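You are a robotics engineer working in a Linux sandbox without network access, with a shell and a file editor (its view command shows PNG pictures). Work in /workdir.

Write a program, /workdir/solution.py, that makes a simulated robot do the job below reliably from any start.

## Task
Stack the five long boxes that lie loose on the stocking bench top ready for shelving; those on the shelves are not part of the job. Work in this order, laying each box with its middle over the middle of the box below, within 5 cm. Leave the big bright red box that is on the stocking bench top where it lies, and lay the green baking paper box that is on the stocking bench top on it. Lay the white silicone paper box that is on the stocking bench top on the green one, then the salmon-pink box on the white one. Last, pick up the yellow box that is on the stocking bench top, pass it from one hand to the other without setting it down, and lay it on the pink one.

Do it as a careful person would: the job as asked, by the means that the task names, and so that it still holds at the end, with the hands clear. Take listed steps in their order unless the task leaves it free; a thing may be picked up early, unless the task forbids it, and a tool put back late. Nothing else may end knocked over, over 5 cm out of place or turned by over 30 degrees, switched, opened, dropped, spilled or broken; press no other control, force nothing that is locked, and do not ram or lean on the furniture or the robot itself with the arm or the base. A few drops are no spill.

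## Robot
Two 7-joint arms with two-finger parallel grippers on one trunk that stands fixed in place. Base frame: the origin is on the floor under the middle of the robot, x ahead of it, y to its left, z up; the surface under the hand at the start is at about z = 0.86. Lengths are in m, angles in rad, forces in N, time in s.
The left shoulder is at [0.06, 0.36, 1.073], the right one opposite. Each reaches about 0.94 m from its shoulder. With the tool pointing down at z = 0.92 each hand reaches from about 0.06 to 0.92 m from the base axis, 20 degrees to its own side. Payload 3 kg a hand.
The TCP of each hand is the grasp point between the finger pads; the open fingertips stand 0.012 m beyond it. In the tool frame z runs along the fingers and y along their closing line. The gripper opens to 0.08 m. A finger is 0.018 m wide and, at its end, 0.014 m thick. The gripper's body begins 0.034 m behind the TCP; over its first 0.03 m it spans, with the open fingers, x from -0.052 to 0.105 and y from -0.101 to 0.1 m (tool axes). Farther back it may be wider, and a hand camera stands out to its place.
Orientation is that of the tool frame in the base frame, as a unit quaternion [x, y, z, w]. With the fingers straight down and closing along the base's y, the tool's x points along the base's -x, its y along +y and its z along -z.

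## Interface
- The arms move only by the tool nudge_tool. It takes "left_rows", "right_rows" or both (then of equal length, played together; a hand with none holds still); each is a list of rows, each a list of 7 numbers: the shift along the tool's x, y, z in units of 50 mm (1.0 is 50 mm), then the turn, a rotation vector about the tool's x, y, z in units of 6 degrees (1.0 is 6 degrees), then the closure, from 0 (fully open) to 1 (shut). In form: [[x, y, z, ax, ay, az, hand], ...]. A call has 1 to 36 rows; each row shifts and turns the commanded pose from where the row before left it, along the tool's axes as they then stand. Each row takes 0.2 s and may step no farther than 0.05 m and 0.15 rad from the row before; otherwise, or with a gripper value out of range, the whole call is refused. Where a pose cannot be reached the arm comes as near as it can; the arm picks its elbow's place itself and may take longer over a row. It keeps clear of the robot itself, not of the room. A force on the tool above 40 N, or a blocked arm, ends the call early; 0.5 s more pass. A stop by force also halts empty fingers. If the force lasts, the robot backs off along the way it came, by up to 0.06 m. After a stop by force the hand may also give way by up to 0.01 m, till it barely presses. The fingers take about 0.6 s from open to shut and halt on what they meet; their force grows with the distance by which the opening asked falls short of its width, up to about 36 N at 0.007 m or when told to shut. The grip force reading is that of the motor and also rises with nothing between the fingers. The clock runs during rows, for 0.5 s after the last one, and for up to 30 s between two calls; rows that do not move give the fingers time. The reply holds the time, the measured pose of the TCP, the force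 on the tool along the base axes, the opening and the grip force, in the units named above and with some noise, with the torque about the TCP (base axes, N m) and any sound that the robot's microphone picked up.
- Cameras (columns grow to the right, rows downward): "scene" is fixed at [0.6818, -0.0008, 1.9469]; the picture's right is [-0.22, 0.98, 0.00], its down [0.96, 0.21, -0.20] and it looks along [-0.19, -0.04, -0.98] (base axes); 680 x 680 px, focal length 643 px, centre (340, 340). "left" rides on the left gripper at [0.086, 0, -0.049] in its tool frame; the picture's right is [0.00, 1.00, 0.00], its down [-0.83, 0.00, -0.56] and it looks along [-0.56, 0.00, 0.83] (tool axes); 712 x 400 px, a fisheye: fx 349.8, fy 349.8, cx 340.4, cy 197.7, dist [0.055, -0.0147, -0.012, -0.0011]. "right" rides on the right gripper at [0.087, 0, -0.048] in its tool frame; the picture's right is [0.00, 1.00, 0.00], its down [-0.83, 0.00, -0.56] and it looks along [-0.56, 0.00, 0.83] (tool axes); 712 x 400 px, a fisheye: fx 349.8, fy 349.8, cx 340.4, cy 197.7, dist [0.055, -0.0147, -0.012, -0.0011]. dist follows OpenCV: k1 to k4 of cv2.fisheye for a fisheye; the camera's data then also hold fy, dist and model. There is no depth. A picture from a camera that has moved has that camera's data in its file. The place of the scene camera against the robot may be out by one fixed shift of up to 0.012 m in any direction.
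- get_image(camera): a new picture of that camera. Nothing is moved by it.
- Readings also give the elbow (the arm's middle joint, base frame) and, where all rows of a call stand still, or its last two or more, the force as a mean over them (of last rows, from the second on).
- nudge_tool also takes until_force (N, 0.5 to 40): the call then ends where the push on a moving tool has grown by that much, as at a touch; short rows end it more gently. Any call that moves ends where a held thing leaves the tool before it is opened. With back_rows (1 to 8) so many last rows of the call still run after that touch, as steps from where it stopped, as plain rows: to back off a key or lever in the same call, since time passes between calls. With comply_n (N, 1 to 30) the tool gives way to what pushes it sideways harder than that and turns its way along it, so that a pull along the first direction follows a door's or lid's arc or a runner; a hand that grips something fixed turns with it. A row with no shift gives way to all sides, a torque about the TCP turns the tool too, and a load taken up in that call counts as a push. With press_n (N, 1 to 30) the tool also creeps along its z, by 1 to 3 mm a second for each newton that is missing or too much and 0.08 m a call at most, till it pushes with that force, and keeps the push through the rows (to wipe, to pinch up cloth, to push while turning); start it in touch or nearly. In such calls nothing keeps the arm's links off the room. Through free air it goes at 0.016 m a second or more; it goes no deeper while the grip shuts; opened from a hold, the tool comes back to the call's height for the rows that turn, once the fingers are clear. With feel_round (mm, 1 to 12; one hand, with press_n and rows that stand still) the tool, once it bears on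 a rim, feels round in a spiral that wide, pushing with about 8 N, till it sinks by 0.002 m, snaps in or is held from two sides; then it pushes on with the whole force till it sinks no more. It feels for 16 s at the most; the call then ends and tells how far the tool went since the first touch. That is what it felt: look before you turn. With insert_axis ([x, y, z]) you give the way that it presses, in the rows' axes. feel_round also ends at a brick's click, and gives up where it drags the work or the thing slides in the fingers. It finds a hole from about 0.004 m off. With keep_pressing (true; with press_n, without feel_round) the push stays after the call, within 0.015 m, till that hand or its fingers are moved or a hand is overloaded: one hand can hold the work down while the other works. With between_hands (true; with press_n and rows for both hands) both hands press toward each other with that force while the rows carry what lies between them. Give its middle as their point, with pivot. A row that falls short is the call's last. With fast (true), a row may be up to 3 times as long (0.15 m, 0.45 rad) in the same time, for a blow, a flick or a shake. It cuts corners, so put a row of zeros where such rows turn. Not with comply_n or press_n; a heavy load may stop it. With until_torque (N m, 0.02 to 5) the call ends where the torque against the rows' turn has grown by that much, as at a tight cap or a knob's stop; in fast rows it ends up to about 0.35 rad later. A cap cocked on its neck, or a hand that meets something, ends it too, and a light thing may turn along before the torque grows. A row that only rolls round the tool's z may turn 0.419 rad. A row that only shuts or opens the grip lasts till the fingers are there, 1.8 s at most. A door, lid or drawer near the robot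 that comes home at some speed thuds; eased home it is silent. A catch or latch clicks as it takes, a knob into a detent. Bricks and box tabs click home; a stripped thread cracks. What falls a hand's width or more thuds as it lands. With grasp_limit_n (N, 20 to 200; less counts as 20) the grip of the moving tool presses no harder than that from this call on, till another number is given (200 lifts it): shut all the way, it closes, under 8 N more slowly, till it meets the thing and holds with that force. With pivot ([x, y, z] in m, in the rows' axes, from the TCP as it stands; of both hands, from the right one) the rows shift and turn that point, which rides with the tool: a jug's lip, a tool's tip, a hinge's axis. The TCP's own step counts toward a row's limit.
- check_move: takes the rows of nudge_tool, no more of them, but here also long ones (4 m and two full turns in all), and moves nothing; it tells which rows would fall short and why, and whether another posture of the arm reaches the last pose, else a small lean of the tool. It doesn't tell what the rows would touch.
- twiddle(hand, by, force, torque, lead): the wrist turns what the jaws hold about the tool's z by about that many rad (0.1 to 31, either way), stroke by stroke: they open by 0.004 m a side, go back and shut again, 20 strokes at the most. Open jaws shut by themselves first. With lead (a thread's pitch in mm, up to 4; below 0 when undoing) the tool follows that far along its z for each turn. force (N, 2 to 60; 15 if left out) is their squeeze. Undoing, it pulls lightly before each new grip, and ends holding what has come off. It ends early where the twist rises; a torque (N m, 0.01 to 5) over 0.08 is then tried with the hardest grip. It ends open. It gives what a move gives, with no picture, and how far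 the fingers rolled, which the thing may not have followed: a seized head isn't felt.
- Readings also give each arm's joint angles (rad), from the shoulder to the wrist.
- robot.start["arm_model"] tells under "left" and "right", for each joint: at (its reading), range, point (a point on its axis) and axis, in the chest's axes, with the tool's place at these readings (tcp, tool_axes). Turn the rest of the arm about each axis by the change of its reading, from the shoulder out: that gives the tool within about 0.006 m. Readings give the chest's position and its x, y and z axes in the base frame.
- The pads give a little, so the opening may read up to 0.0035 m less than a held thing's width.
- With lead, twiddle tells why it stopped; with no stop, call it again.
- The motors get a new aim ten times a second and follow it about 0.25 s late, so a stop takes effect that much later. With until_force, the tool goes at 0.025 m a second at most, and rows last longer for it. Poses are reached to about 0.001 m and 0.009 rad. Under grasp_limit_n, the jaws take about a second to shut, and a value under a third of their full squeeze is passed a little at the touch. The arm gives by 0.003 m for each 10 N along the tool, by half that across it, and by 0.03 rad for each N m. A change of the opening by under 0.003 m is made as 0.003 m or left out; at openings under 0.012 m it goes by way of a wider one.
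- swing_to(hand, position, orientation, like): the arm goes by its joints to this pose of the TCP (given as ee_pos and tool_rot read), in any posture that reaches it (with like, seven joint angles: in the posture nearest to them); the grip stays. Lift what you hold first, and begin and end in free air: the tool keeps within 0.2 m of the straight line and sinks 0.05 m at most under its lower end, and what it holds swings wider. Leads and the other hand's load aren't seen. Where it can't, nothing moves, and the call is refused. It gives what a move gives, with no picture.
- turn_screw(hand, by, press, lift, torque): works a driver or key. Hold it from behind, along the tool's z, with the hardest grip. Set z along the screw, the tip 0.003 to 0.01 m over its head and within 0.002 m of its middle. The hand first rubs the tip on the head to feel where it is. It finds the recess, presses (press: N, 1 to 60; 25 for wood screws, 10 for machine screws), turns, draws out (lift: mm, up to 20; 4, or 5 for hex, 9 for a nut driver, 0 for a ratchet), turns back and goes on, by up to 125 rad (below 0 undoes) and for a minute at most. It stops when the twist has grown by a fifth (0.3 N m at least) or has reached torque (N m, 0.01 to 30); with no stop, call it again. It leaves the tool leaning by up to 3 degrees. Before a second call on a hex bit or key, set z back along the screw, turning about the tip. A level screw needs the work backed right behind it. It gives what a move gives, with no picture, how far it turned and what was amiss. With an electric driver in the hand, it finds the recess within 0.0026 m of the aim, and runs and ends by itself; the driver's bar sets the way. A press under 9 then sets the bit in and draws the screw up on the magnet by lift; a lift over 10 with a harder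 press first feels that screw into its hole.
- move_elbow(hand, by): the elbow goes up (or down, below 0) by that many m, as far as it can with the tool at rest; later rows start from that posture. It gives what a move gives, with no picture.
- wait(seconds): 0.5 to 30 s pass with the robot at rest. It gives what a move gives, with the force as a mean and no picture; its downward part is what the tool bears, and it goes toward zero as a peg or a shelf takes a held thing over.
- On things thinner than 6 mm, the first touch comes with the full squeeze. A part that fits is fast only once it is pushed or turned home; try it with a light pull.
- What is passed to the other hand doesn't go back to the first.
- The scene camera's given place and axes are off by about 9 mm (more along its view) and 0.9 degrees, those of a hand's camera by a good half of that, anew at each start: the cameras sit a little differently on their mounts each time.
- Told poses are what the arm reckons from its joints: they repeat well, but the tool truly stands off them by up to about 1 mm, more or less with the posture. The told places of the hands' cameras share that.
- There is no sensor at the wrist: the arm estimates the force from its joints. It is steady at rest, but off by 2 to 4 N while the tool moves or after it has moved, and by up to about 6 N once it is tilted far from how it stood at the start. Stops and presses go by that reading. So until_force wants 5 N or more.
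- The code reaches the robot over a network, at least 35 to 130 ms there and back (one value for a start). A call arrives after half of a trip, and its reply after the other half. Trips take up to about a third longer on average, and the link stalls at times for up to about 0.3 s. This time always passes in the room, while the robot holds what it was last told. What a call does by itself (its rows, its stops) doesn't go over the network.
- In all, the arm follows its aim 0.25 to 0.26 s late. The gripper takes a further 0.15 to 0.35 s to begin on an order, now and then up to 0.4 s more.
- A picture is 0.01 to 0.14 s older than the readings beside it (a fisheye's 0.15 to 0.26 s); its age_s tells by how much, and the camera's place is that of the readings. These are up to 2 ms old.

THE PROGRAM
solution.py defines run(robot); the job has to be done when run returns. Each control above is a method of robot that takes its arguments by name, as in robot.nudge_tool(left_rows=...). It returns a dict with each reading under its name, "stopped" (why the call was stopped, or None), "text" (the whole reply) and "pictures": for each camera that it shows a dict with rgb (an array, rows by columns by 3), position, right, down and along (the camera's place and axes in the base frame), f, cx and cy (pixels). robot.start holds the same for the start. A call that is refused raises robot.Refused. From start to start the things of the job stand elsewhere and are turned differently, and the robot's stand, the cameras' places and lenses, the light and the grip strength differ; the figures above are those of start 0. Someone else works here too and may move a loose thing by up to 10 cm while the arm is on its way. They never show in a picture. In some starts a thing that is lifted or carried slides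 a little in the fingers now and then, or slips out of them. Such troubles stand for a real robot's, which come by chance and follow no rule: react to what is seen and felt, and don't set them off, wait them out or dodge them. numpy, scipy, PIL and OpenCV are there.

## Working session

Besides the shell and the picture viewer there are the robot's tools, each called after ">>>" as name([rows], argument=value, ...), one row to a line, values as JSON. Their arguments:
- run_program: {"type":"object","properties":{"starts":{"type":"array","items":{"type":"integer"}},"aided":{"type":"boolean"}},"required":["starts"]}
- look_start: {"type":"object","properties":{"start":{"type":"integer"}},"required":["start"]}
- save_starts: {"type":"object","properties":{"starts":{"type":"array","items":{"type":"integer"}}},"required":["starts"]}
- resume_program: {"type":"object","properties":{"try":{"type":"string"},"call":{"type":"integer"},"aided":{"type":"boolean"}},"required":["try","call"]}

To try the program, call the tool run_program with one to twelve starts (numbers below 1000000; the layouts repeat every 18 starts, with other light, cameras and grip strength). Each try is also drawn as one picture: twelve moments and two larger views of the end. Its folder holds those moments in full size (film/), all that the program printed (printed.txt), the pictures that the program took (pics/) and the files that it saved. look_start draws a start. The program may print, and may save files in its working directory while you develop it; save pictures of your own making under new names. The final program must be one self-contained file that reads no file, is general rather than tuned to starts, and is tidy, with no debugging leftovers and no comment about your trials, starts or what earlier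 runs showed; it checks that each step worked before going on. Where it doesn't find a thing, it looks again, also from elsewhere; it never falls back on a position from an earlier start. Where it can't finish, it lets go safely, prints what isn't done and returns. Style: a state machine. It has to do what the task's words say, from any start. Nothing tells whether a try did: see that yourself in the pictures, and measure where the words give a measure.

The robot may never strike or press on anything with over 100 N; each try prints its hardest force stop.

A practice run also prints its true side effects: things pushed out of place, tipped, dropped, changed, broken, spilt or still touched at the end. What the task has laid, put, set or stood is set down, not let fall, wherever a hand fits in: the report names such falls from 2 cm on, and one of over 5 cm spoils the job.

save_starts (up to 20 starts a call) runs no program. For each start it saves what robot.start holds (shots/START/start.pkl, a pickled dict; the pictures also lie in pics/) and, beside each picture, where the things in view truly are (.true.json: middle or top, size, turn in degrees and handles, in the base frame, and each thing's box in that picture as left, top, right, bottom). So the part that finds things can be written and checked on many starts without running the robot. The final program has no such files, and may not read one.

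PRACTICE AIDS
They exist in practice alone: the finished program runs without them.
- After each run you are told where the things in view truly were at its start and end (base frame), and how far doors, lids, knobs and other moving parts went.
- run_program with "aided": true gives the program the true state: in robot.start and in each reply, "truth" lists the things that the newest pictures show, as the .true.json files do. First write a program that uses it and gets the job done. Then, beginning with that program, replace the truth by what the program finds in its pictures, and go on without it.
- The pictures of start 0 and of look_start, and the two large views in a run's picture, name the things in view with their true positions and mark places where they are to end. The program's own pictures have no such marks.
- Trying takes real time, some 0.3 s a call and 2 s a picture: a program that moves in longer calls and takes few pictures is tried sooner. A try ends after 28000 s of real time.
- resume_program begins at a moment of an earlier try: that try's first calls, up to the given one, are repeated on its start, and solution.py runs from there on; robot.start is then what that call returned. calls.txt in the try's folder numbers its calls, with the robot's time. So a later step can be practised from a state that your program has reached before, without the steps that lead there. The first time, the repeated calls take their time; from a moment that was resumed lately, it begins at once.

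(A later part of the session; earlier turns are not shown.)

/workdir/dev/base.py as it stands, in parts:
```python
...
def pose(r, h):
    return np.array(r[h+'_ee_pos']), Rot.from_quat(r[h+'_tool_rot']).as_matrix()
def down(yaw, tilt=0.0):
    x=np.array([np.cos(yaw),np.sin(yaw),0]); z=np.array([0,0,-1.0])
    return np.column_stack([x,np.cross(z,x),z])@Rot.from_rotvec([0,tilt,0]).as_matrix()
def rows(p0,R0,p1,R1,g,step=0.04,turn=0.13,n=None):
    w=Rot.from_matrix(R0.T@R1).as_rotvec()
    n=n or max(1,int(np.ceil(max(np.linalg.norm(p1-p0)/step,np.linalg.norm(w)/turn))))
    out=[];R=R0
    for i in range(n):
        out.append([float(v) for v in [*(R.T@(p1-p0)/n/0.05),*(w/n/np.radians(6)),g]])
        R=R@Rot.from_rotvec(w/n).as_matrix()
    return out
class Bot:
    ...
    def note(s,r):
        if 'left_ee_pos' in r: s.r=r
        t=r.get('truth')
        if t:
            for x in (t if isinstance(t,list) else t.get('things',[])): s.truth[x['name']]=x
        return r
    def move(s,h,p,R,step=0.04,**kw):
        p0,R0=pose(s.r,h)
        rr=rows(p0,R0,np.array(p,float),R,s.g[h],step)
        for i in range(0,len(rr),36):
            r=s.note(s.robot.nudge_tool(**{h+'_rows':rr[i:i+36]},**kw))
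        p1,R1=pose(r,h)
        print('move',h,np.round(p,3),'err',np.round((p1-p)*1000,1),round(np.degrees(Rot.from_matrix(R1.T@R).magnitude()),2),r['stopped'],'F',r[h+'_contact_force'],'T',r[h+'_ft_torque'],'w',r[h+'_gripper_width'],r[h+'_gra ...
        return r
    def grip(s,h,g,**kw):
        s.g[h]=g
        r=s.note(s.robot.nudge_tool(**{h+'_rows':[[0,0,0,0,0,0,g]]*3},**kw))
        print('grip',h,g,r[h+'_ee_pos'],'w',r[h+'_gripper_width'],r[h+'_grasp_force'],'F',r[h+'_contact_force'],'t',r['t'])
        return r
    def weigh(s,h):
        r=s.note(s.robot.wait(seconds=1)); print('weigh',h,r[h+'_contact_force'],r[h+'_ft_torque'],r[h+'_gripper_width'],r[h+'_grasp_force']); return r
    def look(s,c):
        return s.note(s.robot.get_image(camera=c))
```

>>> run_program(starts=[0], aided=true)

```text
start 0: the program ran to its end; ended at 53 s after 36 calls; force stops 0; side effects: none; picture: runs/002_start0/film.png
truly, at the start (base frame, m): baking paper box middle [0.465, -0.147, 0.889], turned -93.0 degrees; zip bag box middle [0.67, -0.251, 0.891], turned 78.0 degrees; silicone paper box middle [0.832, -0.12, 0.885], turned -97.0 degrees; kitchen foil box middle [0.755, 0.23, 0.888], turned -90.0 degrees; cling film box middle [0.525, 0.251, 0.885], turned 77.0 degrees; front carton flap middle [0.894, 0.205, 1.007], turned to 128.0 degrees (shut 0.0, open 150.0)
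truly, at the end (base frame, m): baking paper box middle [0.67, -0.251, 0.951], turned -102.0 degrees; zip bag box middle [0.67, -0.251, 0.891], turned 79.0 degrees; silicone paper box middle [0.832, -0.12, 0.885], turned -97.0 degrees; kitchen foil box middle [0.755, 0.23, 0.888], turned -90.0 degrees; cling film box middle [0.526, 0.249, 0.885], turned 77.0 degrees; delivery note middle [0.71, 0.42, 0.86], turned -94.0 degrees; ink pad middle [0.52, 0.55, 0.868], turned -90.0 degrees; rubber stamp middle [0.83, 0.415, 0.899], turned -82.0 degrees; front carton flap middle [0.894, 0.205, 1.007], turned to 128.0 degrees (shut 0.0, open 150.0); sponge middle [0.52, 0.7, 0.876]; clear key middle [0.893, 0.504, 0.901], slid to -0.0 (shut 0.0, open 0.004); display tray middle [1.015, -0.2, 0.88], turned -89.0 degrees
truly, parts that move: front carton flap turns from 0 (shut) to 150 (open) degrees: 128 at the start, 128 to 128 on the way, 128 at the end; right carton flap turns from 0 (shut) to 150 (open) degrees: 112 at the start, 112 to 112 on the way, 112 at the end; top bench drawer slides from 0 (shut) to 400 (open) mm: 0 at the start, 0 to 0 on the way, 0 at the end; clear key slides from 0 (shut) to 4 (open) mm: -0 at the start, -0 to -0 on the way, -0 at the end; print key slides from 0 (shut) to 4 (open) mm: -0 at the start, -0 to -0 on the way, -0 at the end; kitchen scale tare button slides from 0 (shut) to 2 (open) mm: -0 at the start, -0 to -0 on the way, -0 at the end; station power switch turns from -12 (shut) to 12 (open) degrees: 12 at the start, 12 to 12 on the way, 12 at the end
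 angles: [0.23, -0.279, 0.155, 2.056, 0.045, 1.363, 0.372]
left_elbow: [0.0479, 0.35, 1.399]
right_ee_pos: [0.6708, -0.2513, 0.9549]
right_tool_rot: [-0.627, 0.779, 0.0, 0.001]
right_contact_force: [-0.7, -0.3, -3.0]
right_ft_torque: [0.16, -0.08, 0.11]
right_gripper_width: 0.0567
right_grasp_force: 17.5
right_joint angles: [0.185, 0.34, -0.009, 1.922, 0.003, 0.876, -1.183]
right_elbow: [0.2399, -0.327, 1.343]
right joints allow a turn about the tool's z of: [3.84, -2.618]
chest position: [0.0, 0.0001, 1.0728]
chest axes: [[1.0, 0.0, -0.0001], [0.0, 1.0, 0.0], [0.0001, 0.0, 1.0]]
stopped in row 1 (right hand): the force on the tool changed by as much as was asked; the commanded pose now lies on the row's line, as far along as the tool got
weigh right [-0.8, 0.1, -3.1] [0.07, -0.08, 0.1] 0.0567 17.1
grip right 0 [0.6703, -0.2514, 0.9551] w 0.0798 0.1 F [-0.6, 0.3, 0.0] t 23.9
move right [ 0.67  -0.251  1.141] err [-0.7  0.1  0.6] 0.26 None F [0.9, 0.6, -1.8] T [0.17, 0.1, 0.01] w 0.0798 0.0 q [0.175, 0.182, 0.003, 1.653, 0.0, 1.304, -1.187] t 25.5
move left [0.541 0.319 1.005] err [ 0.3 -0.3 -0.9] 0.26 None F [0.6, -0.1, 1.1] T [-0.04, -0.04, 0.01] w 0.0801 0.1 q [0.276, -0.11, -0.19, 2.381, -0.023, 0.867, -1.696] t 29.1
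move left [0.541 0.319 0.885] err [0.2 0.8 0.3] 0.35 None F [0.1, -1.1, 1.3] T [-0.02, -0.14, 0.11] w 0.0801 0.1 q [0.269, 0.133, -0.182, 2.457, 0.035, 0.555, -1.742] t 30.5
weigh left [-0.1, -0.7, 1.6] [-0.07, -0.17, 0.15] 0.0801 0.0
grip left 1.0 [0.5407, 0.32, 0.8856] w 0.049 17.3 F [-0.2, -0.9, 1.6] t 34.7
move left [0.541 0.319 0.965] err [-0.7  0.1 -0.9] 0.49 None F [0.8, 0.4, -2.4] T [0.05, -0.02, 0.07] w 0.049 17.2 q [0.267, -0.044, -0.18, 2.423, -0.024, 0.763, -1.695] t 35.9
weigh left [-0.2, 0.1, -2.7] [0.12, -0.2, -0.04] 0.049 17.3
{'name': 'cling film box', 'centre': [0.525, 0.25, 0.965], 'size': [0.315, 0.05, 0.05], 'yaw': 77.0, 'tilt': 0, 'foot_top_z': [0.939, 0.99]}
{'name': 'cling film box', 'centre': [0.525, 0.25, 0.964], 'size': [0.315, 0.05, 0.05], 'yaw': 77.0, 'tilt': 0, 'foot_top_z': [0.939, 0.989]}
move left [0.541 0.319 0.885] err [-0.1 -0.5  0.2] 0.14 None F [-1.7, -0.2, -1.9] T [0.18, -0.2, 0.06] w 0.049 17.2 q [0.262, 0.131, -0.173, 2.459, 0.042, 0.552, -1.744] t 49.3
grip left 0 [0.5409, 0.3187, 0.8848] w 0.0801 0.0 F [-1.2, 0.0, 1.2] t 51.0
move left [0.541 0.319 1.085] err [0.6 0.5 0.5] 0.14 None F [-0.6, -0.2, -0.4] T [0.0, -0.11, 0.07] w 0.0801 0.0 q [0.253, -0.206, -0.161, 2.26, -0.037, 1.086, -1.684] t 52.9
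```

```bash
cd /workdir; ls runs/002_start0 runs/002_start0/*/; head -c 7500 runs/002_start0/printed.txt; head -20 runs/002_start0/calls.txt | cut -c1-200
```

```text
runs/002_start0:
calls.txt
film
film.png
pics
printed.txt
solution.py

runs/002_start0/film/:
00_0s.png
01_5s.png
02_11s.png
03_11s.png
04_17s.png
05_22s.png
06_26s.png
07_32s.png
08_37s.png
09_37s.png
10_48s.png
11_53s.png

runs/002_start0/pics/:
000_left.json
000_left.png
000_right.json
000_right.png
000_scene.json
000_scene.png
004_right.json
004_right.png
007_right.json
007_right.png
013_right.json
013_right.png
016_right.json
016_right.png
020_right.json
020_right.png
026_right.json
026_right.png
027_scene.json
027_scene.png
033_left.json
033_left.png
037_left.json
037_left.png
040_left.json
040_left.png
<class 'list'> ['baking paper box', 'zip bag box', 'silicone paper box', 'kitchen foil box', 'cling film box', 'front carton flap']
['Refused', 'start']
{'stopped': None, 'text': 'right hand would fall short: row 1 (row 1: the arm is stretched; short by 0.232 m and 0.0 rad; no clear posture reaches the last pose from here)', 'right hand would fall short': 'row 1 (row 1: the arm is stretched; short by 0.232 m and 0.0 rad; no clear posture reaches the last pose from here)', 'truth': [{'name': 'baking paper box', 'centre': [0.465, -0.147, 0.889], 'size': [0.36, 0.058, 0.058], 'yaw': -93.0, 'tilt': 0, 'foot_top_z': [0.86, 0.918]}, {'name': 'zip bag box', 'centre': [0.67, -0.251, 0.891], 'size': [0.37, 0.062, 0.062], 'yaw': 78.0, 'tilt': 0, 'foot_top_z': [0.86, 0.922]}, {'name': 'silicone paper box', 'centre': [0.832, -0.12, 0.885], 'size': [0.345, 0.05, 0.05], 'yaw': -97.0, 'tilt': 0, 'foot_top_z': [0.86, 0.91]}, {'name': 'kitchen foil box', 'centre': [0.755, 0.23, 0.888], 'size': [0.32, 0.055, 0.055], 'yaw':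 -90.0, 'tilt': 0, 'foot_top_z': [0.86, 0.915]}, {'name': 'cling film box', 'centre': [0.525, 0.251, 0.885], 'size': [0.315, 0.05, 0.05], 'yaw': 77.0, 'tilt': 0, 'foot_top_z': [0.86, 0.91]}, {'name': 'front carton flap', 'centre': [0.894, 0.205, 1.007], 'handles': [[0.875, 0.205, 1.035]], 'moves': 'turns', 'axis': [0.0, -1.0, 0.0], 'pivot': [0.921, 0.205, 0.976], 'now': 128.0, 'shut_open': [0.0, 150.0]}], 'pictures': {}}
{'stopped': None, 'text': 'every row is in reach', 'every row is in reach': '', 'truth': [{'name': 'baking paper box', 'centre': [0.465, -0.147, 0.889], 'size': [0.36, 0.058, 0.058], 'yaw': -93.0, 'tilt': 0, 'foot_top_z': [0.86, 0.918]}, {'name': 'zip bag box', 'centre': [0.67, -0.251, 0.891], 'size': [0.37, 0.062, 0.062], 'yaw': 78.0, 'tilt': 0, 'foot_top_z': [0.86, 0.922]}, {'name': 'silicone paper box', 'centre': [0.832, -0.12, 0.885], 'size': [0.345, 0.05, 0.05], 'yaw': -97.0, 'tilt': 0, 'foot_top_z': [0.86, 0.91]}, {'name': 'kitchen foil box', 'centre': [0.755, 0.23, 0.888], 'size': [0.32, 0.055, 0.055], 'yaw': -90.0, 'tilt': 0, 'foot_top_z': [0.86, 0.915]}, {'name': 'cling film box', 'centre': [0.525, 0.251, 0.885], 'size': [0.315, 0.05, 0.05], 'yaw': 77.0, 'tilt': 0, 'foot_top_z': [0.86, 0.91]}, {'name': 'front carton flap', 'centre': [0.894, 0.205, 1.007], 'handles': [[0.875, 0.205, 1.035]], 'moves': 'turns', 'axis': [0.0, -1.0, 0.0], 'pivot': [0.921, 0.205, 0.976], 'now': 128.0, 'shut_open': [0.0, 150.0]}], 'pictures': {}}
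move right [ 0.46  -0.247  1.139] err [-0.3  0.3 -0.9] 0.27 None F [-0.9, -0.1, -0.3] T [0.12, -0.08, 0.09] w 0.0801 0.1 q [0.284, -0.449, -0.005, 2.354, -0.007, 1.234, -1.234] t 3.3
t: 3.3
left_ee_pos: [0.4947, 0.1717, 1.1936]
left_tool_rot: [0.0, 1.0, 0.0, -0.001]
left_contact_force: [-0.2, -0.2, 0.2]
left_ft_torque: [-0.11, 0.05, -0.01]
left_gripper_width: 0.0801
left_grasp_force: 0.1
left_joint angles: [0.23, -0.279, 0.155, 2.056, 0.045, 1.363, 0.372]
left_elbow: [0.0479, 0.35, 1.399]
right_ee_pos: [0.4595, -0.2466, 1.1381]
right_tool_rot: [-0.688, 0.726, -0.002, -0.001]
right_contact_force: [-0.9, -0.1, -0.3]
right_ft_torque: [0.12, -0.08, 0.09]
right_gripper_width: 0.0801
right_grasp_force: 0.1
right_joint angles: [0.284, -0.449, -0.005, 2.354, -0.007, 1.234, -1.234]
right_elbow: [-0.0001, -0.378, 1.3939]
right joints allow a turn about the tool's z of: [4.363, -3.316]
chest position: [-0.0001, -0.0, 1.0728]
chest axes: [[1.0, 0.0, 0.0], [0.0, 1.0, 0.0001], [0.0, -0.0001, 1.0]] []
taken ['stopped', 'text', 'taken', 'truth', 'pictures'] ['right']
move right [ 0.465 -0.147  1.009] err [-0.5  1.   0.6] 0.18 None F [-0.5, 0.3, -0.8] T [0.03, -0.05, 0.17] w 0.0801 0.0 q [0.365, -0.192, 0.12, 2.456, 0.033, 0.874, -1.059] t 5.0
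move right [ 0.465 -0.147  0.894] err [0.6 0.  0.5] 0.41 None F [-0.5, 0.2, -0.7] T [0.08, 0.02, -0.03] w 0.0801 0.1 q [0.356, 0.049, 0.124, 2.539, -0.003, 0.55, -1.037] t 6.3
weigh right [-0.3, 0.2, -1.1] [-0.11, 0.17, -0.09] 0.0801 0.1
grip right 1.0 [0.4655, -0.1471, 0.894] w 0.0567 17.9 F [-0.6, 0.4, -1.2] t 10.6
weigh right [-1.1, -0.2, 0.2] [0.04, 0.05, -0.06] 0.0567 17.7
move right [ 0.465 -0.147  0.989] err [-0.2 -0.1  0.2] 0.44 None F [0.7, -0.2, -4.6] T [0.16, 0.0, 0.11] w 0.0567 17.8 q [0.358, -0.157, 0.127, 2.477, 0.023, 0.826, -1.052] t 13.5
weigh right [0.1, -0.6, -4.4] [0.17, -0.11, 0.04] 0.0567 17.9
move right [ 0.67  -0.251  0.981] err [-0.3 -2.2  0.4] 0.31 None F [-1.2, 0.4, -4.0] T [-0.04, -0.09, 0.0] w 0.0567 17.8 q [0.185, 0.302, -0.012, 1.906, 0.005, 0.93, -1.187] t 17.0
weigh right [-0.8, -0.1, -4.1] [0.12, -0.16, -0.16] 0.0567 17.5
move right [ 0.67  -0.251  0.946] err [ 0.8 -0.3  8.9] 0.36 stopped in row 1 (right hand): the force on the tool changed by as much as was asked; the commanded pose now lies on the row's line, as far along as the tool got F [-0.7, -0.3, -3.0] T [0.16, -0.08, 0.11] w 0.0567 17.5 q [0.185, 0.34, -0.009, 1.922, 0.003, 0.876, -1.183] t 20.7
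t: 20.7
left_ee_pos: [0.4948, 0.1716, 1.1936]
left_tool_rot: [0.0, 1.0, 0.0, -0.001]
left_contact_force: [0.2, 0.0, 1.1]
left_ft_torque: [0.01, 0.13, -0.05]
left_gripper_width: 0.0801
left_grasp_force: 0.1
left_joint angles: [0.23, -0.279, 0.155, 2.056, 0.045, 1.363, 0.372]
left_elbow: [0.0479, 0.35, 1.399]
right_ee_pos: [0.6708, -0.2513, 0.9549]
right_tool_rot: [-0.627, 0.779, 0.0, 0.001]
right_contact_force: [-0.7, -0.3, -3.0]
right_ft_torque: [0.16, -0.08, 0.11]
right_gripper_width: 0.0567
right_grasp_force: 17.5
right_joint angles: [0.185, 0.34, -0.009, 1.922, 0.003, 0.876, -1.183]
right_elbow: [0.2399, -0.327, 1.343]
right joints allow a turn about the tool's z of: [3.84, -2.618]
chest position: [0.0, 0.0001, 1.0728]
chest axes: [[1.0, 0.0, -0.0001], [0.0, 1.0, 0.0], [0.0001, 0.0, 1.0]]
stopped in row 1 (right hand): the force on the tool changed by as much as was asked; the commanded pose now lies on the row's line, as far along as the tool got
weigh right [-0.8, 0.1, -3.1] [0.07, -0.08, 0.1] 0.0567 17.1
grip right 0 [0.6703, -0.2514, 0.9551] w 0.0798 0.1 F [-0.6, 0.3, 0.0] t 23.9
move right [ 0.67  -0.251  1.141] err [-0.7  0.1  0.6] 0.26 None F [0.9, 0.6, -1.8] T [0.17, 0.1, 0.01] w 0.0798 0.0 q [0.175, 0.182, 0.003, 1.653, 0.0, 1.304, -1.187] t 25.5
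move left [0.541 0.319 1.005] err [ 0.3 -0.3 -0.9] 0.26 None F [0.6, -0.1, 1.1] T [-0.04, -0.04, 0.01] w 0.0801 0.1 q [0.276, -0.11, -0.19, 2.381, -0.023, 0.867, -1.696] t 29.1
move left [0.541 0.319 0.885] err [0.2 0.8 0.3] 0.35 None F [0.1, -1.1, 1.3] T [-0.02, -0.14, 0.11] w 0.0801 0.1 q [0.269, 0.133, -0.182, 2.457, 0.035, 0.555, -1.742] t 30.5
weigh left [-0.1, -0.7, 1.6] [-0.07, -0.17, 0.15] 0.0801 0.0
grip left 1.0 [0.5407, 0.32, 0.8856] w 0.049 17.3 F [-0.2, -0.9, 1.6] t 34.7
move left [0.541 0.319 0.965] err [-0.7  0.1 -0.9] 0.49 None F [0.8, 0.4, -2.4] T [0.05, -0.02, 0.07] w 0.049 17.2 q [0.267, -0.044, -0.18, 2.423, -0.024, 0.763, -1.695] t 35.9
weigh left [-0.2, 0.1, -2.7] [0.12, -0.2, -0.04] 0.049 17.3
{'name': 'cling film box', 'centre': [0.525, 0.25, 0.965], 'size': [0.315, 0.05, 0.05], 'yaw': 77.0, 'tilt': 0, 'foot_top_z': [0.939, 0.99]}
{'name': 'cling film box', 'centre': [0.525, 0.25, 0.964], 'size': [0.315, 0.05, 0.05], 'yaw': 77.0, 'tilt': 0, 'foot_top_z': [0.939, 0.989]}
move left [0.541 0.319 0.885] err [-0.1 -0.5  0.2] 0.14 None F [-1.7, -0.2, -1.9] T [0.18, -0.2, 0.06] w 0.049 17.2 q [0.262, 0.131, -0.173, 2.459, 0.042, 0.552, -1.744] t 49.3
grip left 0 [0.5409, 0.3187, 0.8848] w 0.0801 0.0 F [-1.2, 0.0, 1.2] t 51.0
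move left [01 0.1 s check_move
2 0.2 s check_move
3 3.3 s nudge_tool
4 3.4 s get_image
5 5.0 s nudge_tool
6 5.1 s get_image
7 6.3 s nudge_tool
8 7.9 s wait
9 10.6 s nudge_tool
10 12.2 s wait
11 12.2 s get_image
12 13.5 s nudge_tool
13 15.1 s wait
14 15.2 s get_image
15 17.0 s nudge_tool
16 18.6 s wait
17 18.7 s get_image
18 20.7 s nudge_tool
19 22.3 s wait
20 23.9 s nudge_tool
```

View /workdir/runs/002_start0/film.png

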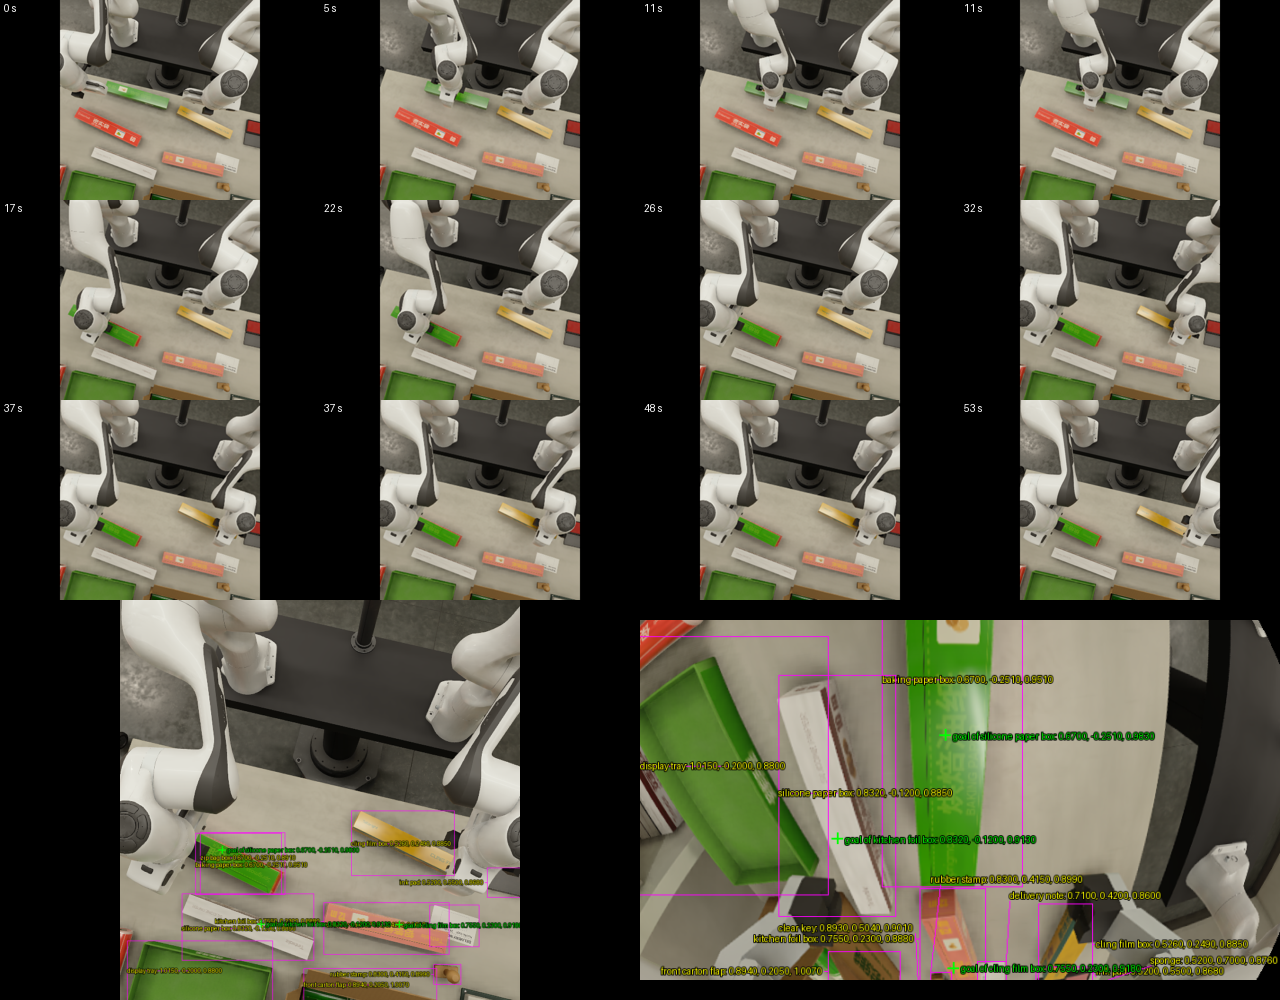

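```bash
cd /workdir; cat > dev/mont.py <<'E'
import cv2, numpy as np, sys
def mont(files,out,cols=2,scale=1.0):
    ims=[]
    for f in files:
        im=cv2.imread(f) if isinstance(f,str) else f
        if isinstance(f,str): cv2.putText(im,'/'.join(f.split('/')[-3::2]),(5,18),0,0.55,(0,255,255),2)
        ims.append(im)
    h=max(i.shape[0] for i in ims); w=max(i.shape[1] for i in ims)
    ims=[cv2.copyMakeBorder(i,0,h-i.shape[0],0,w-i.shape[1],0) for i in ims]
    while len(ims)%cols: ims.append(np.zeros_like(ims[0]))
    m=np.vstack([np.hstack(ims[i:i+cols]) for i in range(0,len(ims),cols)])
    cv2.imwrite(out,cv2.resize(m,None,fx=scale,fy=scale,interpolation=cv2.INTER_AREA))
if __name__=='__main__': mont(sys.argv[4:],sys.argv[1],int(sys.argv[2]),float(sys.argv[3]))
E
P=runs/002_start0/pics; python3 dev/mont.py dev/a.png 2 1 $P/004_right.png $P/007_right.png $P/016_right.png $P/020_right.png $P/026_right.png $P/037_left.png; cat $P/004_right.json
```

```text
{"position": [0.4556, -0.3334, 1.1871], "right": [-0.9985, 0.0556, -0.0028], "down": [0.0445, 0.8278, 0.5593], "along": [0.0333, 0.5584, -0.829], "f": 349.8, "cx": 340.4, "cy": 197.7, "fy": 349.8, "dist": [0.055, -0.0147, -0.012, -0.0011], "model": "fisheye", "age_s": 0.211}
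```

View /workdir/dev/a.png

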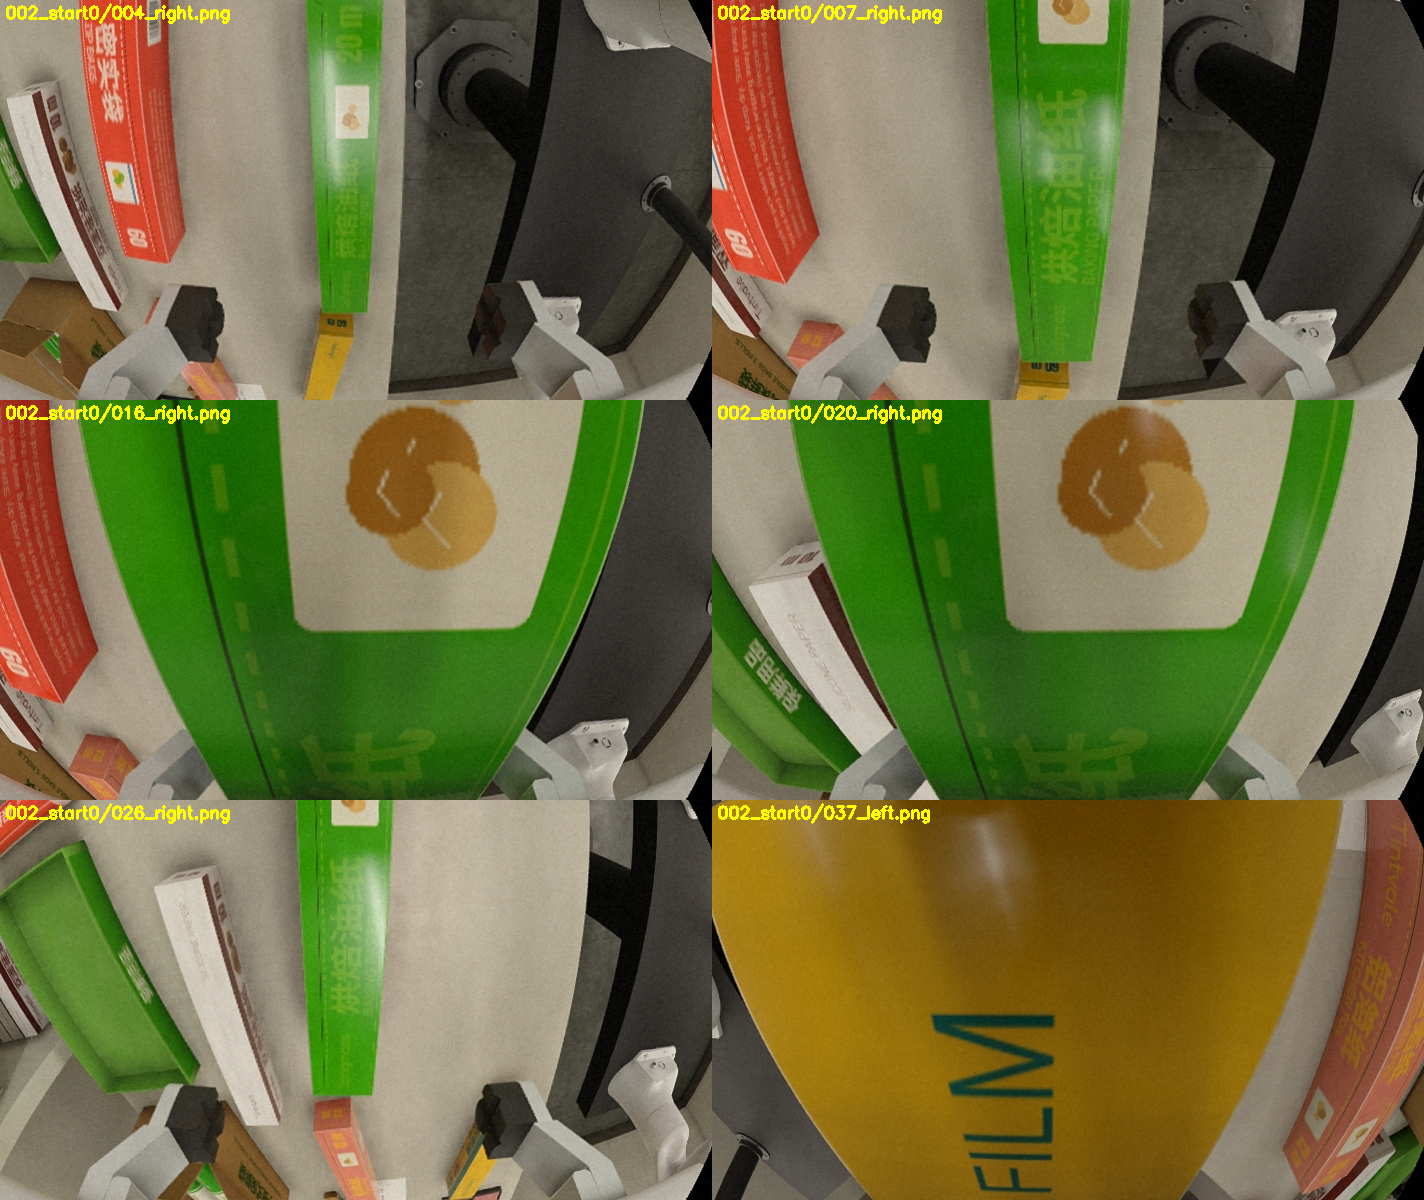

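```bash
cd /workdir; cat dev/base.py > solution.py; cat >> solution.py <<'E'
def run(robot):
    b=Bot(robot)
    import builtins
    def T(n): t=b.truth[n]; print('TRUTH',n,t['centre'],t['yaw'],t['tilt'],t['foot_top_z'])
    b.move('right',[0.45,-0.5,1.15],down(-np.pi/2))
    for name,offs in [('kitchen foil box',[(0.07,20),(0.10,20),(0.10,200)]),('cling film box',[(0.13,20),(0.13,200),(0.10,20)])]:
      for off,lim in offs:
        b.look('scene')
        t=b.truth[name]; c=np.array(t['centre']); yaw=np.radians(t['yaw'])
        if np.sin(yaw)<0: yaw+=np.pi
        R=down(yaw); c=c+off*R[:,0]; c[2]=t['foot_top_z'][1]-0.02
        b.move('left',c+[0,0,0.12],R); b.move('left',c,R)
        b.grip('left',1.0,grasp_limit_n=lim)
        b.move('left',c+[0,0,0.07],R); T(name)
        b.note(robot.wait(seconds=8)); print('TEST',off,lim); T(name)
        if (name,off)==('cling film box',0.10): break
        b.move('left',c,R); b.grip('left',0); b.move('left',c+[0,0,0.15],R)
    R=down(np.pi/2); Rr=down(-np.pi/2)
    for x,y in [(0.5,0.1),(0.5,0.25),(0.6,0.1),(0.42,0.1)]:
        b.move('left',[x,y,1.03],R); T(name)
        p0,R0=pose(b.r,'right')
        for d in [0.2,0.18,0.16,0.15,0.14,0.13,0.12]:
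            p1=np.array([x,y-d,1.13]); p2=np.array([x,y-d,1.03])
            r=robot.check_move(right_rows=rows(p0,R0,p1,Rr,0,n=1)+rows(p1,Rr,p2,Rr,0,n=1))
            print('CHK',x,y,d,r['text'])
    b.move('left',[0.5,0.2,1.03],R)
    b.move('right',[0.5,-0.06,1.15],Rr); b.look('right');b.move('right',[0.5,0.02,1.1],Rr); b.look('right'); b.move('right',[0.5,0.02,1.03],Rr); b.look('scene')
    b.grip('right',1.0,grasp_limit_n=20); T(name); b.grip('left',0); T(name); b.move('left',[0.5,0.24,1.13],R); T(name); b.look('left')
E

```

```text
(no output)
```

>>> run_program(starts=[0], aided=true)

```text
start 0: the program ran to its end; ended at 143 s after 95 calls; force stops 0; side effects: bench box broken; foil spare broken; box green was dragged, not carried; picture: runs/003_start0/film.png
truly, at the start (base frame, m): baking paper box middle [0.465, -0.147, 0.889], turned -93.0 degrees; zip bag box middle [0.67, -0.251, 0.891], turned 78.0 degrees; silicone paper box middle [0.832, -0.12, 0.885], turned -97.0 degrees; kitchen foil box middle [0.755, 0.23, 0.888], turned -90.0 degrees; cling film box middle [0.525, 0.251, 0.885], turned 77.0 degrees; front carton flap middle [0.894, 0.205, 1.007], turned to 128.0 degrees (shut 0.0, open 150.0)
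truly, at the end (base frame, m): baking paper box middle [0.443, -0.306, 0.889], turned -95.0 degrees; zip bag box middle [0.67, -0.251, 0.891], turned 78.0 degrees; silicone paper box middle [0.832, -0.12, 0.885], turned -97.0 degrees; kitchen foil box middle [0.755, 0.228, 0.888], turned -90.0 degrees; cling film box middle [0.501, 0.139, 0.885], turned 90.0 degrees; delivery note middle [0.722, 0.42, 0.86], turned -100.0 degrees; ink pad middle [0.52, 0.55, 0.868], turned -90.0 degrees; front carton flap middle [0.894, 0.205, 1.007], turned to 128.1 degrees (shut 0.0, open 150.0); rubber stamp middle [0.83, 0.415, 0.899], turned -82.0 degrees
truly, parts that move: front carton flap turns from 0 (shut) to 150 (open) degrees: 128 at the start, 128 to 128.1 on the way, 128.1 at the end; left carton flap turns from 0 (shut) to 150 (open) degrees: 108 at the start, 108 to 108 on the way, 108 at the end; clear key slides from 0 (shut) to 4 (open) mm: -0 at the start, -0 to -0 on the way, -0 at the end; station power switch turns from -12 (shut) to 12 (open) degrees: 12 at the start, 12 to 12 on the way, 12 at the end; print key slides from 0 (shut) to 4 (open) mm: -0 at the start, -0 to -0 on the way, -0 at the end; back carton flap turns from 0 (shut) to 150 (open) degrees: 102 at the start, 102 to 102 on the way, 102 at the end; top bench drawer slides from 0 (shut) to 400 (open) mm: 0 at the start, 0 to 0 on the way, 0 at the end; kitchen scale tare button slides from 0 (shut) to 2 (open) mm: -0 at the start, -0 to -0 on the way, -0 at the end
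ch
CHK 0.5 0.25 0.12 right hand would fall short: row 1 (row 1: the arm would meet the other arm; short by 0.012 m and 0.0 rad; no clear posture reaches the last pose from here; it does with the tool turned by [0.192, 0.192, 0.0] rad about the base axes)
move left [0.6  0.1  1.03] err [-0.7  1.3  0.3] 0.44 None F [0.3, -1.1, -2.9] T [0.26, 0.08, 0.05] w 0.0416 17.9 q [0.194, 0.194, 0.269, 1.934, -0.068, 1.023, -1.079] t 124.6
TRUTH cling film box [0.6, 0.023, 0.968] 90.0 33 [0.862, 1.075]
CHK 0.6 0.1 0.2 every row is in reach
CHK 0.6 0.1 0.18 every row is in reach
CHK 0.6 0.1 0.16 every row is in reach
CHK 0.6 0.1 0.15 every row is in reach
CHK 0.6 0.1 0.14 every row is in reach
CHK 0.6 0.1 0.13 every row is in reach
CHK 0.6 0.1 0.12 every row is in reach
move left [0.42 0.1  1.03] err [-0.1 -1.1  0.4] 0.61 None F [0.7, 2.2, 0.5] T [-0.07, -0.02, -0.01] w 0.0416 17.5 q [0.278, -0.274, 0.339, 2.466, 0.124, 0.937, -1.042] t 127.6
TRUTH cling film box [0.42, 0.021, 0.967] 90.0 33 [0.86, 1.075]
CHK 0.42 0.1 0.2 every row is in reach
CHK 0.42 0.1 0.18 every row is in reach
CHK 0.42 0.1 0.16 every row is in reach
CHK 0.42 0.1 0.15 every row is in reach
CHK 0.42 0.1 0.14 every row is in reach
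CHK 0.42 0.1 0.13 every row is in reach
CHK 0.42 0.1 0.12 every row is in reach
move left [0.5  0.2  1.03] err [0.1 0.5 0.1] 0.3 None F [-1.0, -0.9, -2.3] T [-0.08, -0.12, -0.1] w 0.0416 17.4 q [0.161, -0.192, 0.183, 2.396, 0.045, 0.932, -1.255] t 129.7
move right [ 0.5  -0.06  1.15] err [-1.2  0.7 -1. ] 0.36 None F [-0.5, -0.8, -1.2] T [0.02, 0.07, 0.16] w 0.0801 0.2 q [0.407, -0.091, 0.187, 1.969, 0.017, 1.267, -0.984] t 132.8
move right [0.5  0.02 1.1 ] err [ 0.  -0.2  0.7] 0.23 None F [0.5, -1.7, -1.7] T [0.16, 0.09, 0.18] w 0.0801 0.0 q [0.466, 0.084, 0.255, 1.892, -0.021, 1.169, -0.841] t 134.1
move right [0.5  0.02 1.03] err [ 0.6  0.  -0.4] 0.42 None F [-0.4, 0.1, -0.1] T [-0.03, -0.14, 0.03] w 0.0801 0.1 q [0.464, 0.145, 0.255, 2.0, -0.04, 1.0, -0.838] t 135.2
grip right 1.0 [0.5007, 0.0198, 1.0298] w 0.0 21.0 F [-0.4, 0.4, -0.1] t 139.9
TRUTH cling film box [0.501, 0.122, 0.967] 90.0 33 [0.86, 1.075]
grip left 0 [0.5003, 0.2, 1.03] w 0.0798 0.0 F [1.1, -0.5, 0.1] t 141.7
TRUTH cling film box [0.501, 0.139, 0.885] 90.0 0 [0.86, 0.91]
move left [0.5  0.24 1.13] err [-0.5  0.3  0.4] 0.2 None F [0.2, 0.9, 0.0] T [-0.26, 0.02, -0.07] w 0.0798 0.0 q [0.134, -0.321, 0.119, 2.258, 0.038, 1.201, -1.333] t 142.9
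TRUTH cling film box [0.501, 0.139, 0.885] 90.0 0 [0.86, 0.91]
```

```bash
cd /workdir; grep -E "TRUTH|TEST|grip|CHK" runs/003_start0/printed.txt | head -62 | cut -c1-170
```

```text
grip left 1.0 [0.7543, 0.299, 0.8958] w 0.0539 17.4 F [0.8, -1.1, 0.2] t 10.4
TRUTH kitchen foil box [0.756, 0.236, 0.936] -90.0 18 [0.86, 1.012]
TEST 0.07 20
TRUTH kitchen foil box [0.756, 0.236, 0.936] -90.0 18 [0.86, 1.012]
grip left 0 [0.755, 0.3004, 0.8947] w 0.0798 0.0 F [0.4, 0.0, 1.2] t 22.8
grip left 1.0 [0.7546, 0.3305, 0.8952] w 0.0539 17.1 F [1.4, -0.2, 0.4] t 29.0
TRUTH kitchen foil box [0.756, 0.235, 0.93] -90.0 16 [0.86, 1.001]
TEST 0.1 20
TRUTH kitchen foil box [0.755, 0.236, 0.931] -90.0 16 [0.86, 1.001]
grip left 0 [0.755, 0.3299, 0.8947] w 0.0798 0.0 F [0.2, 0.4, 1.9] t 41.3
grip left 1.0 [0.7553, 0.3291, 0.8938] w 0.0455 30.8 F [0.2, -0.4, 1.9] t 46.8
TRUTH kitchen foil box [0.755, 0.233, 0.935] -90.0 13 [0.871, 0.999]
TEST 0.1 200
TRUTH kitchen foil box [0.756, 0.233, 0.936] -90.0 13 [0.873, 0.998]
grip left 0 [0.7547, 0.3283, 0.8956] w 0.0798 0.0 F [-0.3, 0.2, 1.6] t 59.3
grip left 1.0 [0.5537, 0.3783, 0.89] w 0.049 17.4 F [0.0, 0.3, 0.2] t 68.0
TRUTH cling film box [0.526, 0.255, 0.923] 77.0 14 [0.86, 0.985]
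TEST 0.13 20
TRUTH cling film box [0.526, 0.255, 0.923] 77.0 14 [0.86, 0.986]
grip left 0 [0.5541, 0.378, 0.8896] w 0.0794 0.0 F [1.0, 1.2, 1.0] t 80.8
grip left 1.0 [0.5555, 0.3772, 0.8907] w 0.0416 32.9 F [-2.2, 0.5, 4.7] t 86.7
TRUTH cling film box [0.527, 0.248, 0.954] 77.0 0 [0.928, 0.979]
TEST 0.13 200
TRUTH cling film box [0.526, 0.249, 0.953] 77.0 0 [0.927, 0.979]
grip left 0 [0.5554, 0.3763, 0.8895] w 0.0801 0.1 F [0.7, -0.7, 1.1] t 99.1
grip left 1.0 [0.5493, 0.3462, 0.8904] w 0.0416 18.0 F [0.4, -0.6, 0.4] t 106.4
TRUTH cling film box [0.529, 0.252, 0.926] 77.0 16 [0.86, 0.992]
TEST 0.1 20
TRUTH cling film box [0.529, 0.252, 0.926] 77.0 16 [0.86, 0.993]
TRUTH cling film box [0.501, 0.022, 0.968] 90.0 33 [0.86, 1.075]
CHK 0.5 0.1 0.2 every row is in reach
CHK 0.5 0.1 0.18 every row is in reach
CHK 0.5 0.1 0.16 every row is in reach
CHK 0.5 0.1 0.15 every row is in reach
CHK 0.5 0.1 0.14 every row is in reach
CHK 0.5 0.1 0.13 every row is in reach
CHK 0.5 0.1 0.12 every row is in reach
TRUTH cling film box [0.501, 0.17, 0.968] 90.0 33 [0.86, 1.075]
CHK 0.5 0.25 0.2 every row is in reach
CHK 0.5 0.25 0.18 every row is in reach
CHK 0.5 0.25 0.16 every row is in reach
CHK 0.5 0.25 0.15 every row is in reach
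CHK 0.5 0.25 0.14 every row is in reach
CHK 0.5 0.25 0.13 every row is in reach
CHK 0.5 0.25 0.12 right hand would fall short: row 1 (row 1: the arm would meet the other arm; short by 0.012 m and 0.0 rad; no clear posture reaches the last pose from h
TRUTH cling film box [0.6, 0.023, 0.968] 90.0 33 [0.862, 1.075]
CHK 0.6 0.1 0.2 every row is in reach
CHK 0.6 0.1 0.18 every row is in reach
CHK 0.6 0.1 0.16 every row is in reach
CHK 0.6 0.1 0.15 every row is in reach
CHK 0.6 0.1 0.14 every row is in reach
CHK 0.6 0.1 0.13 every row is in reach
CHK 0.6 0.1 0.12 every row is in reach
TRUTH cling film box [0.42, 0.021, 0.967] 90.0 33 [0.86, 1.075]
CHK 0.42 0.1 0.2 every row is in reach
CHK 0.42 0.1 0.18 every row is in reach
CHK 0.42 0.1 0.16 every row is in reach
CHK 0.42 0.1 0.15 every row is in reach
CHK 0.42 0.1 0.14 every row is in reach
CHK 0.42 0.1 0.13 every row is in reach
CHK 0.42 0.1 0.12 every row is in reach
grip right 1.0 [0.5007, 0.0198, 1.0298] w 0.0 21.0 F [-0.4, 0.4, -0.1] t 139.9
```

```bash
cd /workdir; cat dev/base.py > solution.py; cat >> solution.py <<'E'
def run(robot):
    b=Bot(robot)
    def T(n,s=''): t=b.truth[n]; print('TRUTH',s,n,t['centre'],t['yaw'],t['tilt'],t['foot_top_z'])
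    b.move('right',[0.45,-0.5,1.15],down(-np.pi/2)); b.move('left',[0.45,0.5,1.15],down(np.pi/2))
    name='cling film box'
    for off,lim,depth in [(0.07,20,0.02),(0.08,20,0.02),(0.09,20,0.02),(0.09,20,0.03),(0.05,20,0.02)]:
        b.look('scene')
        t=b.truth[name]; c=np.array(t['centre']); yaw=np.radians(t['yaw'])
        if np.sin(yaw)<0: yaw+=np.pi
        R=down(yaw); c=c+off*R[:,0]; c[2]=t['foot_top_z'][1]-depth
        b.move('left',c+[0,0,0.12],R); b.move('left',c,R)
        b.grip('left',1.0,grasp_limit_n=lim)
        b.move('left',c+[0,0,0.05],R,step=0.01); T(name,(off,lim,depth))
        b.note(robot.wait(seconds=4)); T(name)
        if off==0.05: break
        b.move('left',c,R,step=0.01); b.grip('left',0); b.move('left',c+[0,0,0.15],R)
    for tilt in [0,10,15,20]:
        R=down(np.pi/2,np.radians(-tilt)); Rr=down(-np.pi/2,np.radians(-tilt))
        print('z',R[:,2])
        for x,y in [(0.5,0.05),(0.5,0.2)]:
            b.move('left',[x,y,1.05],R)
            p0,R0=pose(b.r,'right')
            for d in [0.13,0.12,0.11,0.10,0.09,0.08,0.07,0.06,0.05]:
                p2=np.array([x,y-d,1.05]); p1=p2-0.08*Rr[:,2]
                r=robot.check_move(right_rows=rows(p0,R0,p1,Rr,0,n=1)+rows(p1,Rr,p2,Rr,0,n=1))
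                if 'every' not in r['text']: break
            print('CHK',tilt,x,y,d,r['text'][:120])
    R=down(yaw)
    b.move('left',c+[0,0,0.05],R); b.move('left',c,R,step=0.01)
    for lim in [22,24,26,28,30,32,34,36]:
        b.grip('left',1.0,grasp_limit_n=lim); b.weigh('left')
    b.grip('left',0); b.move('left',c+[0,0,0.15],R)
E
```

```text
(no output)
```

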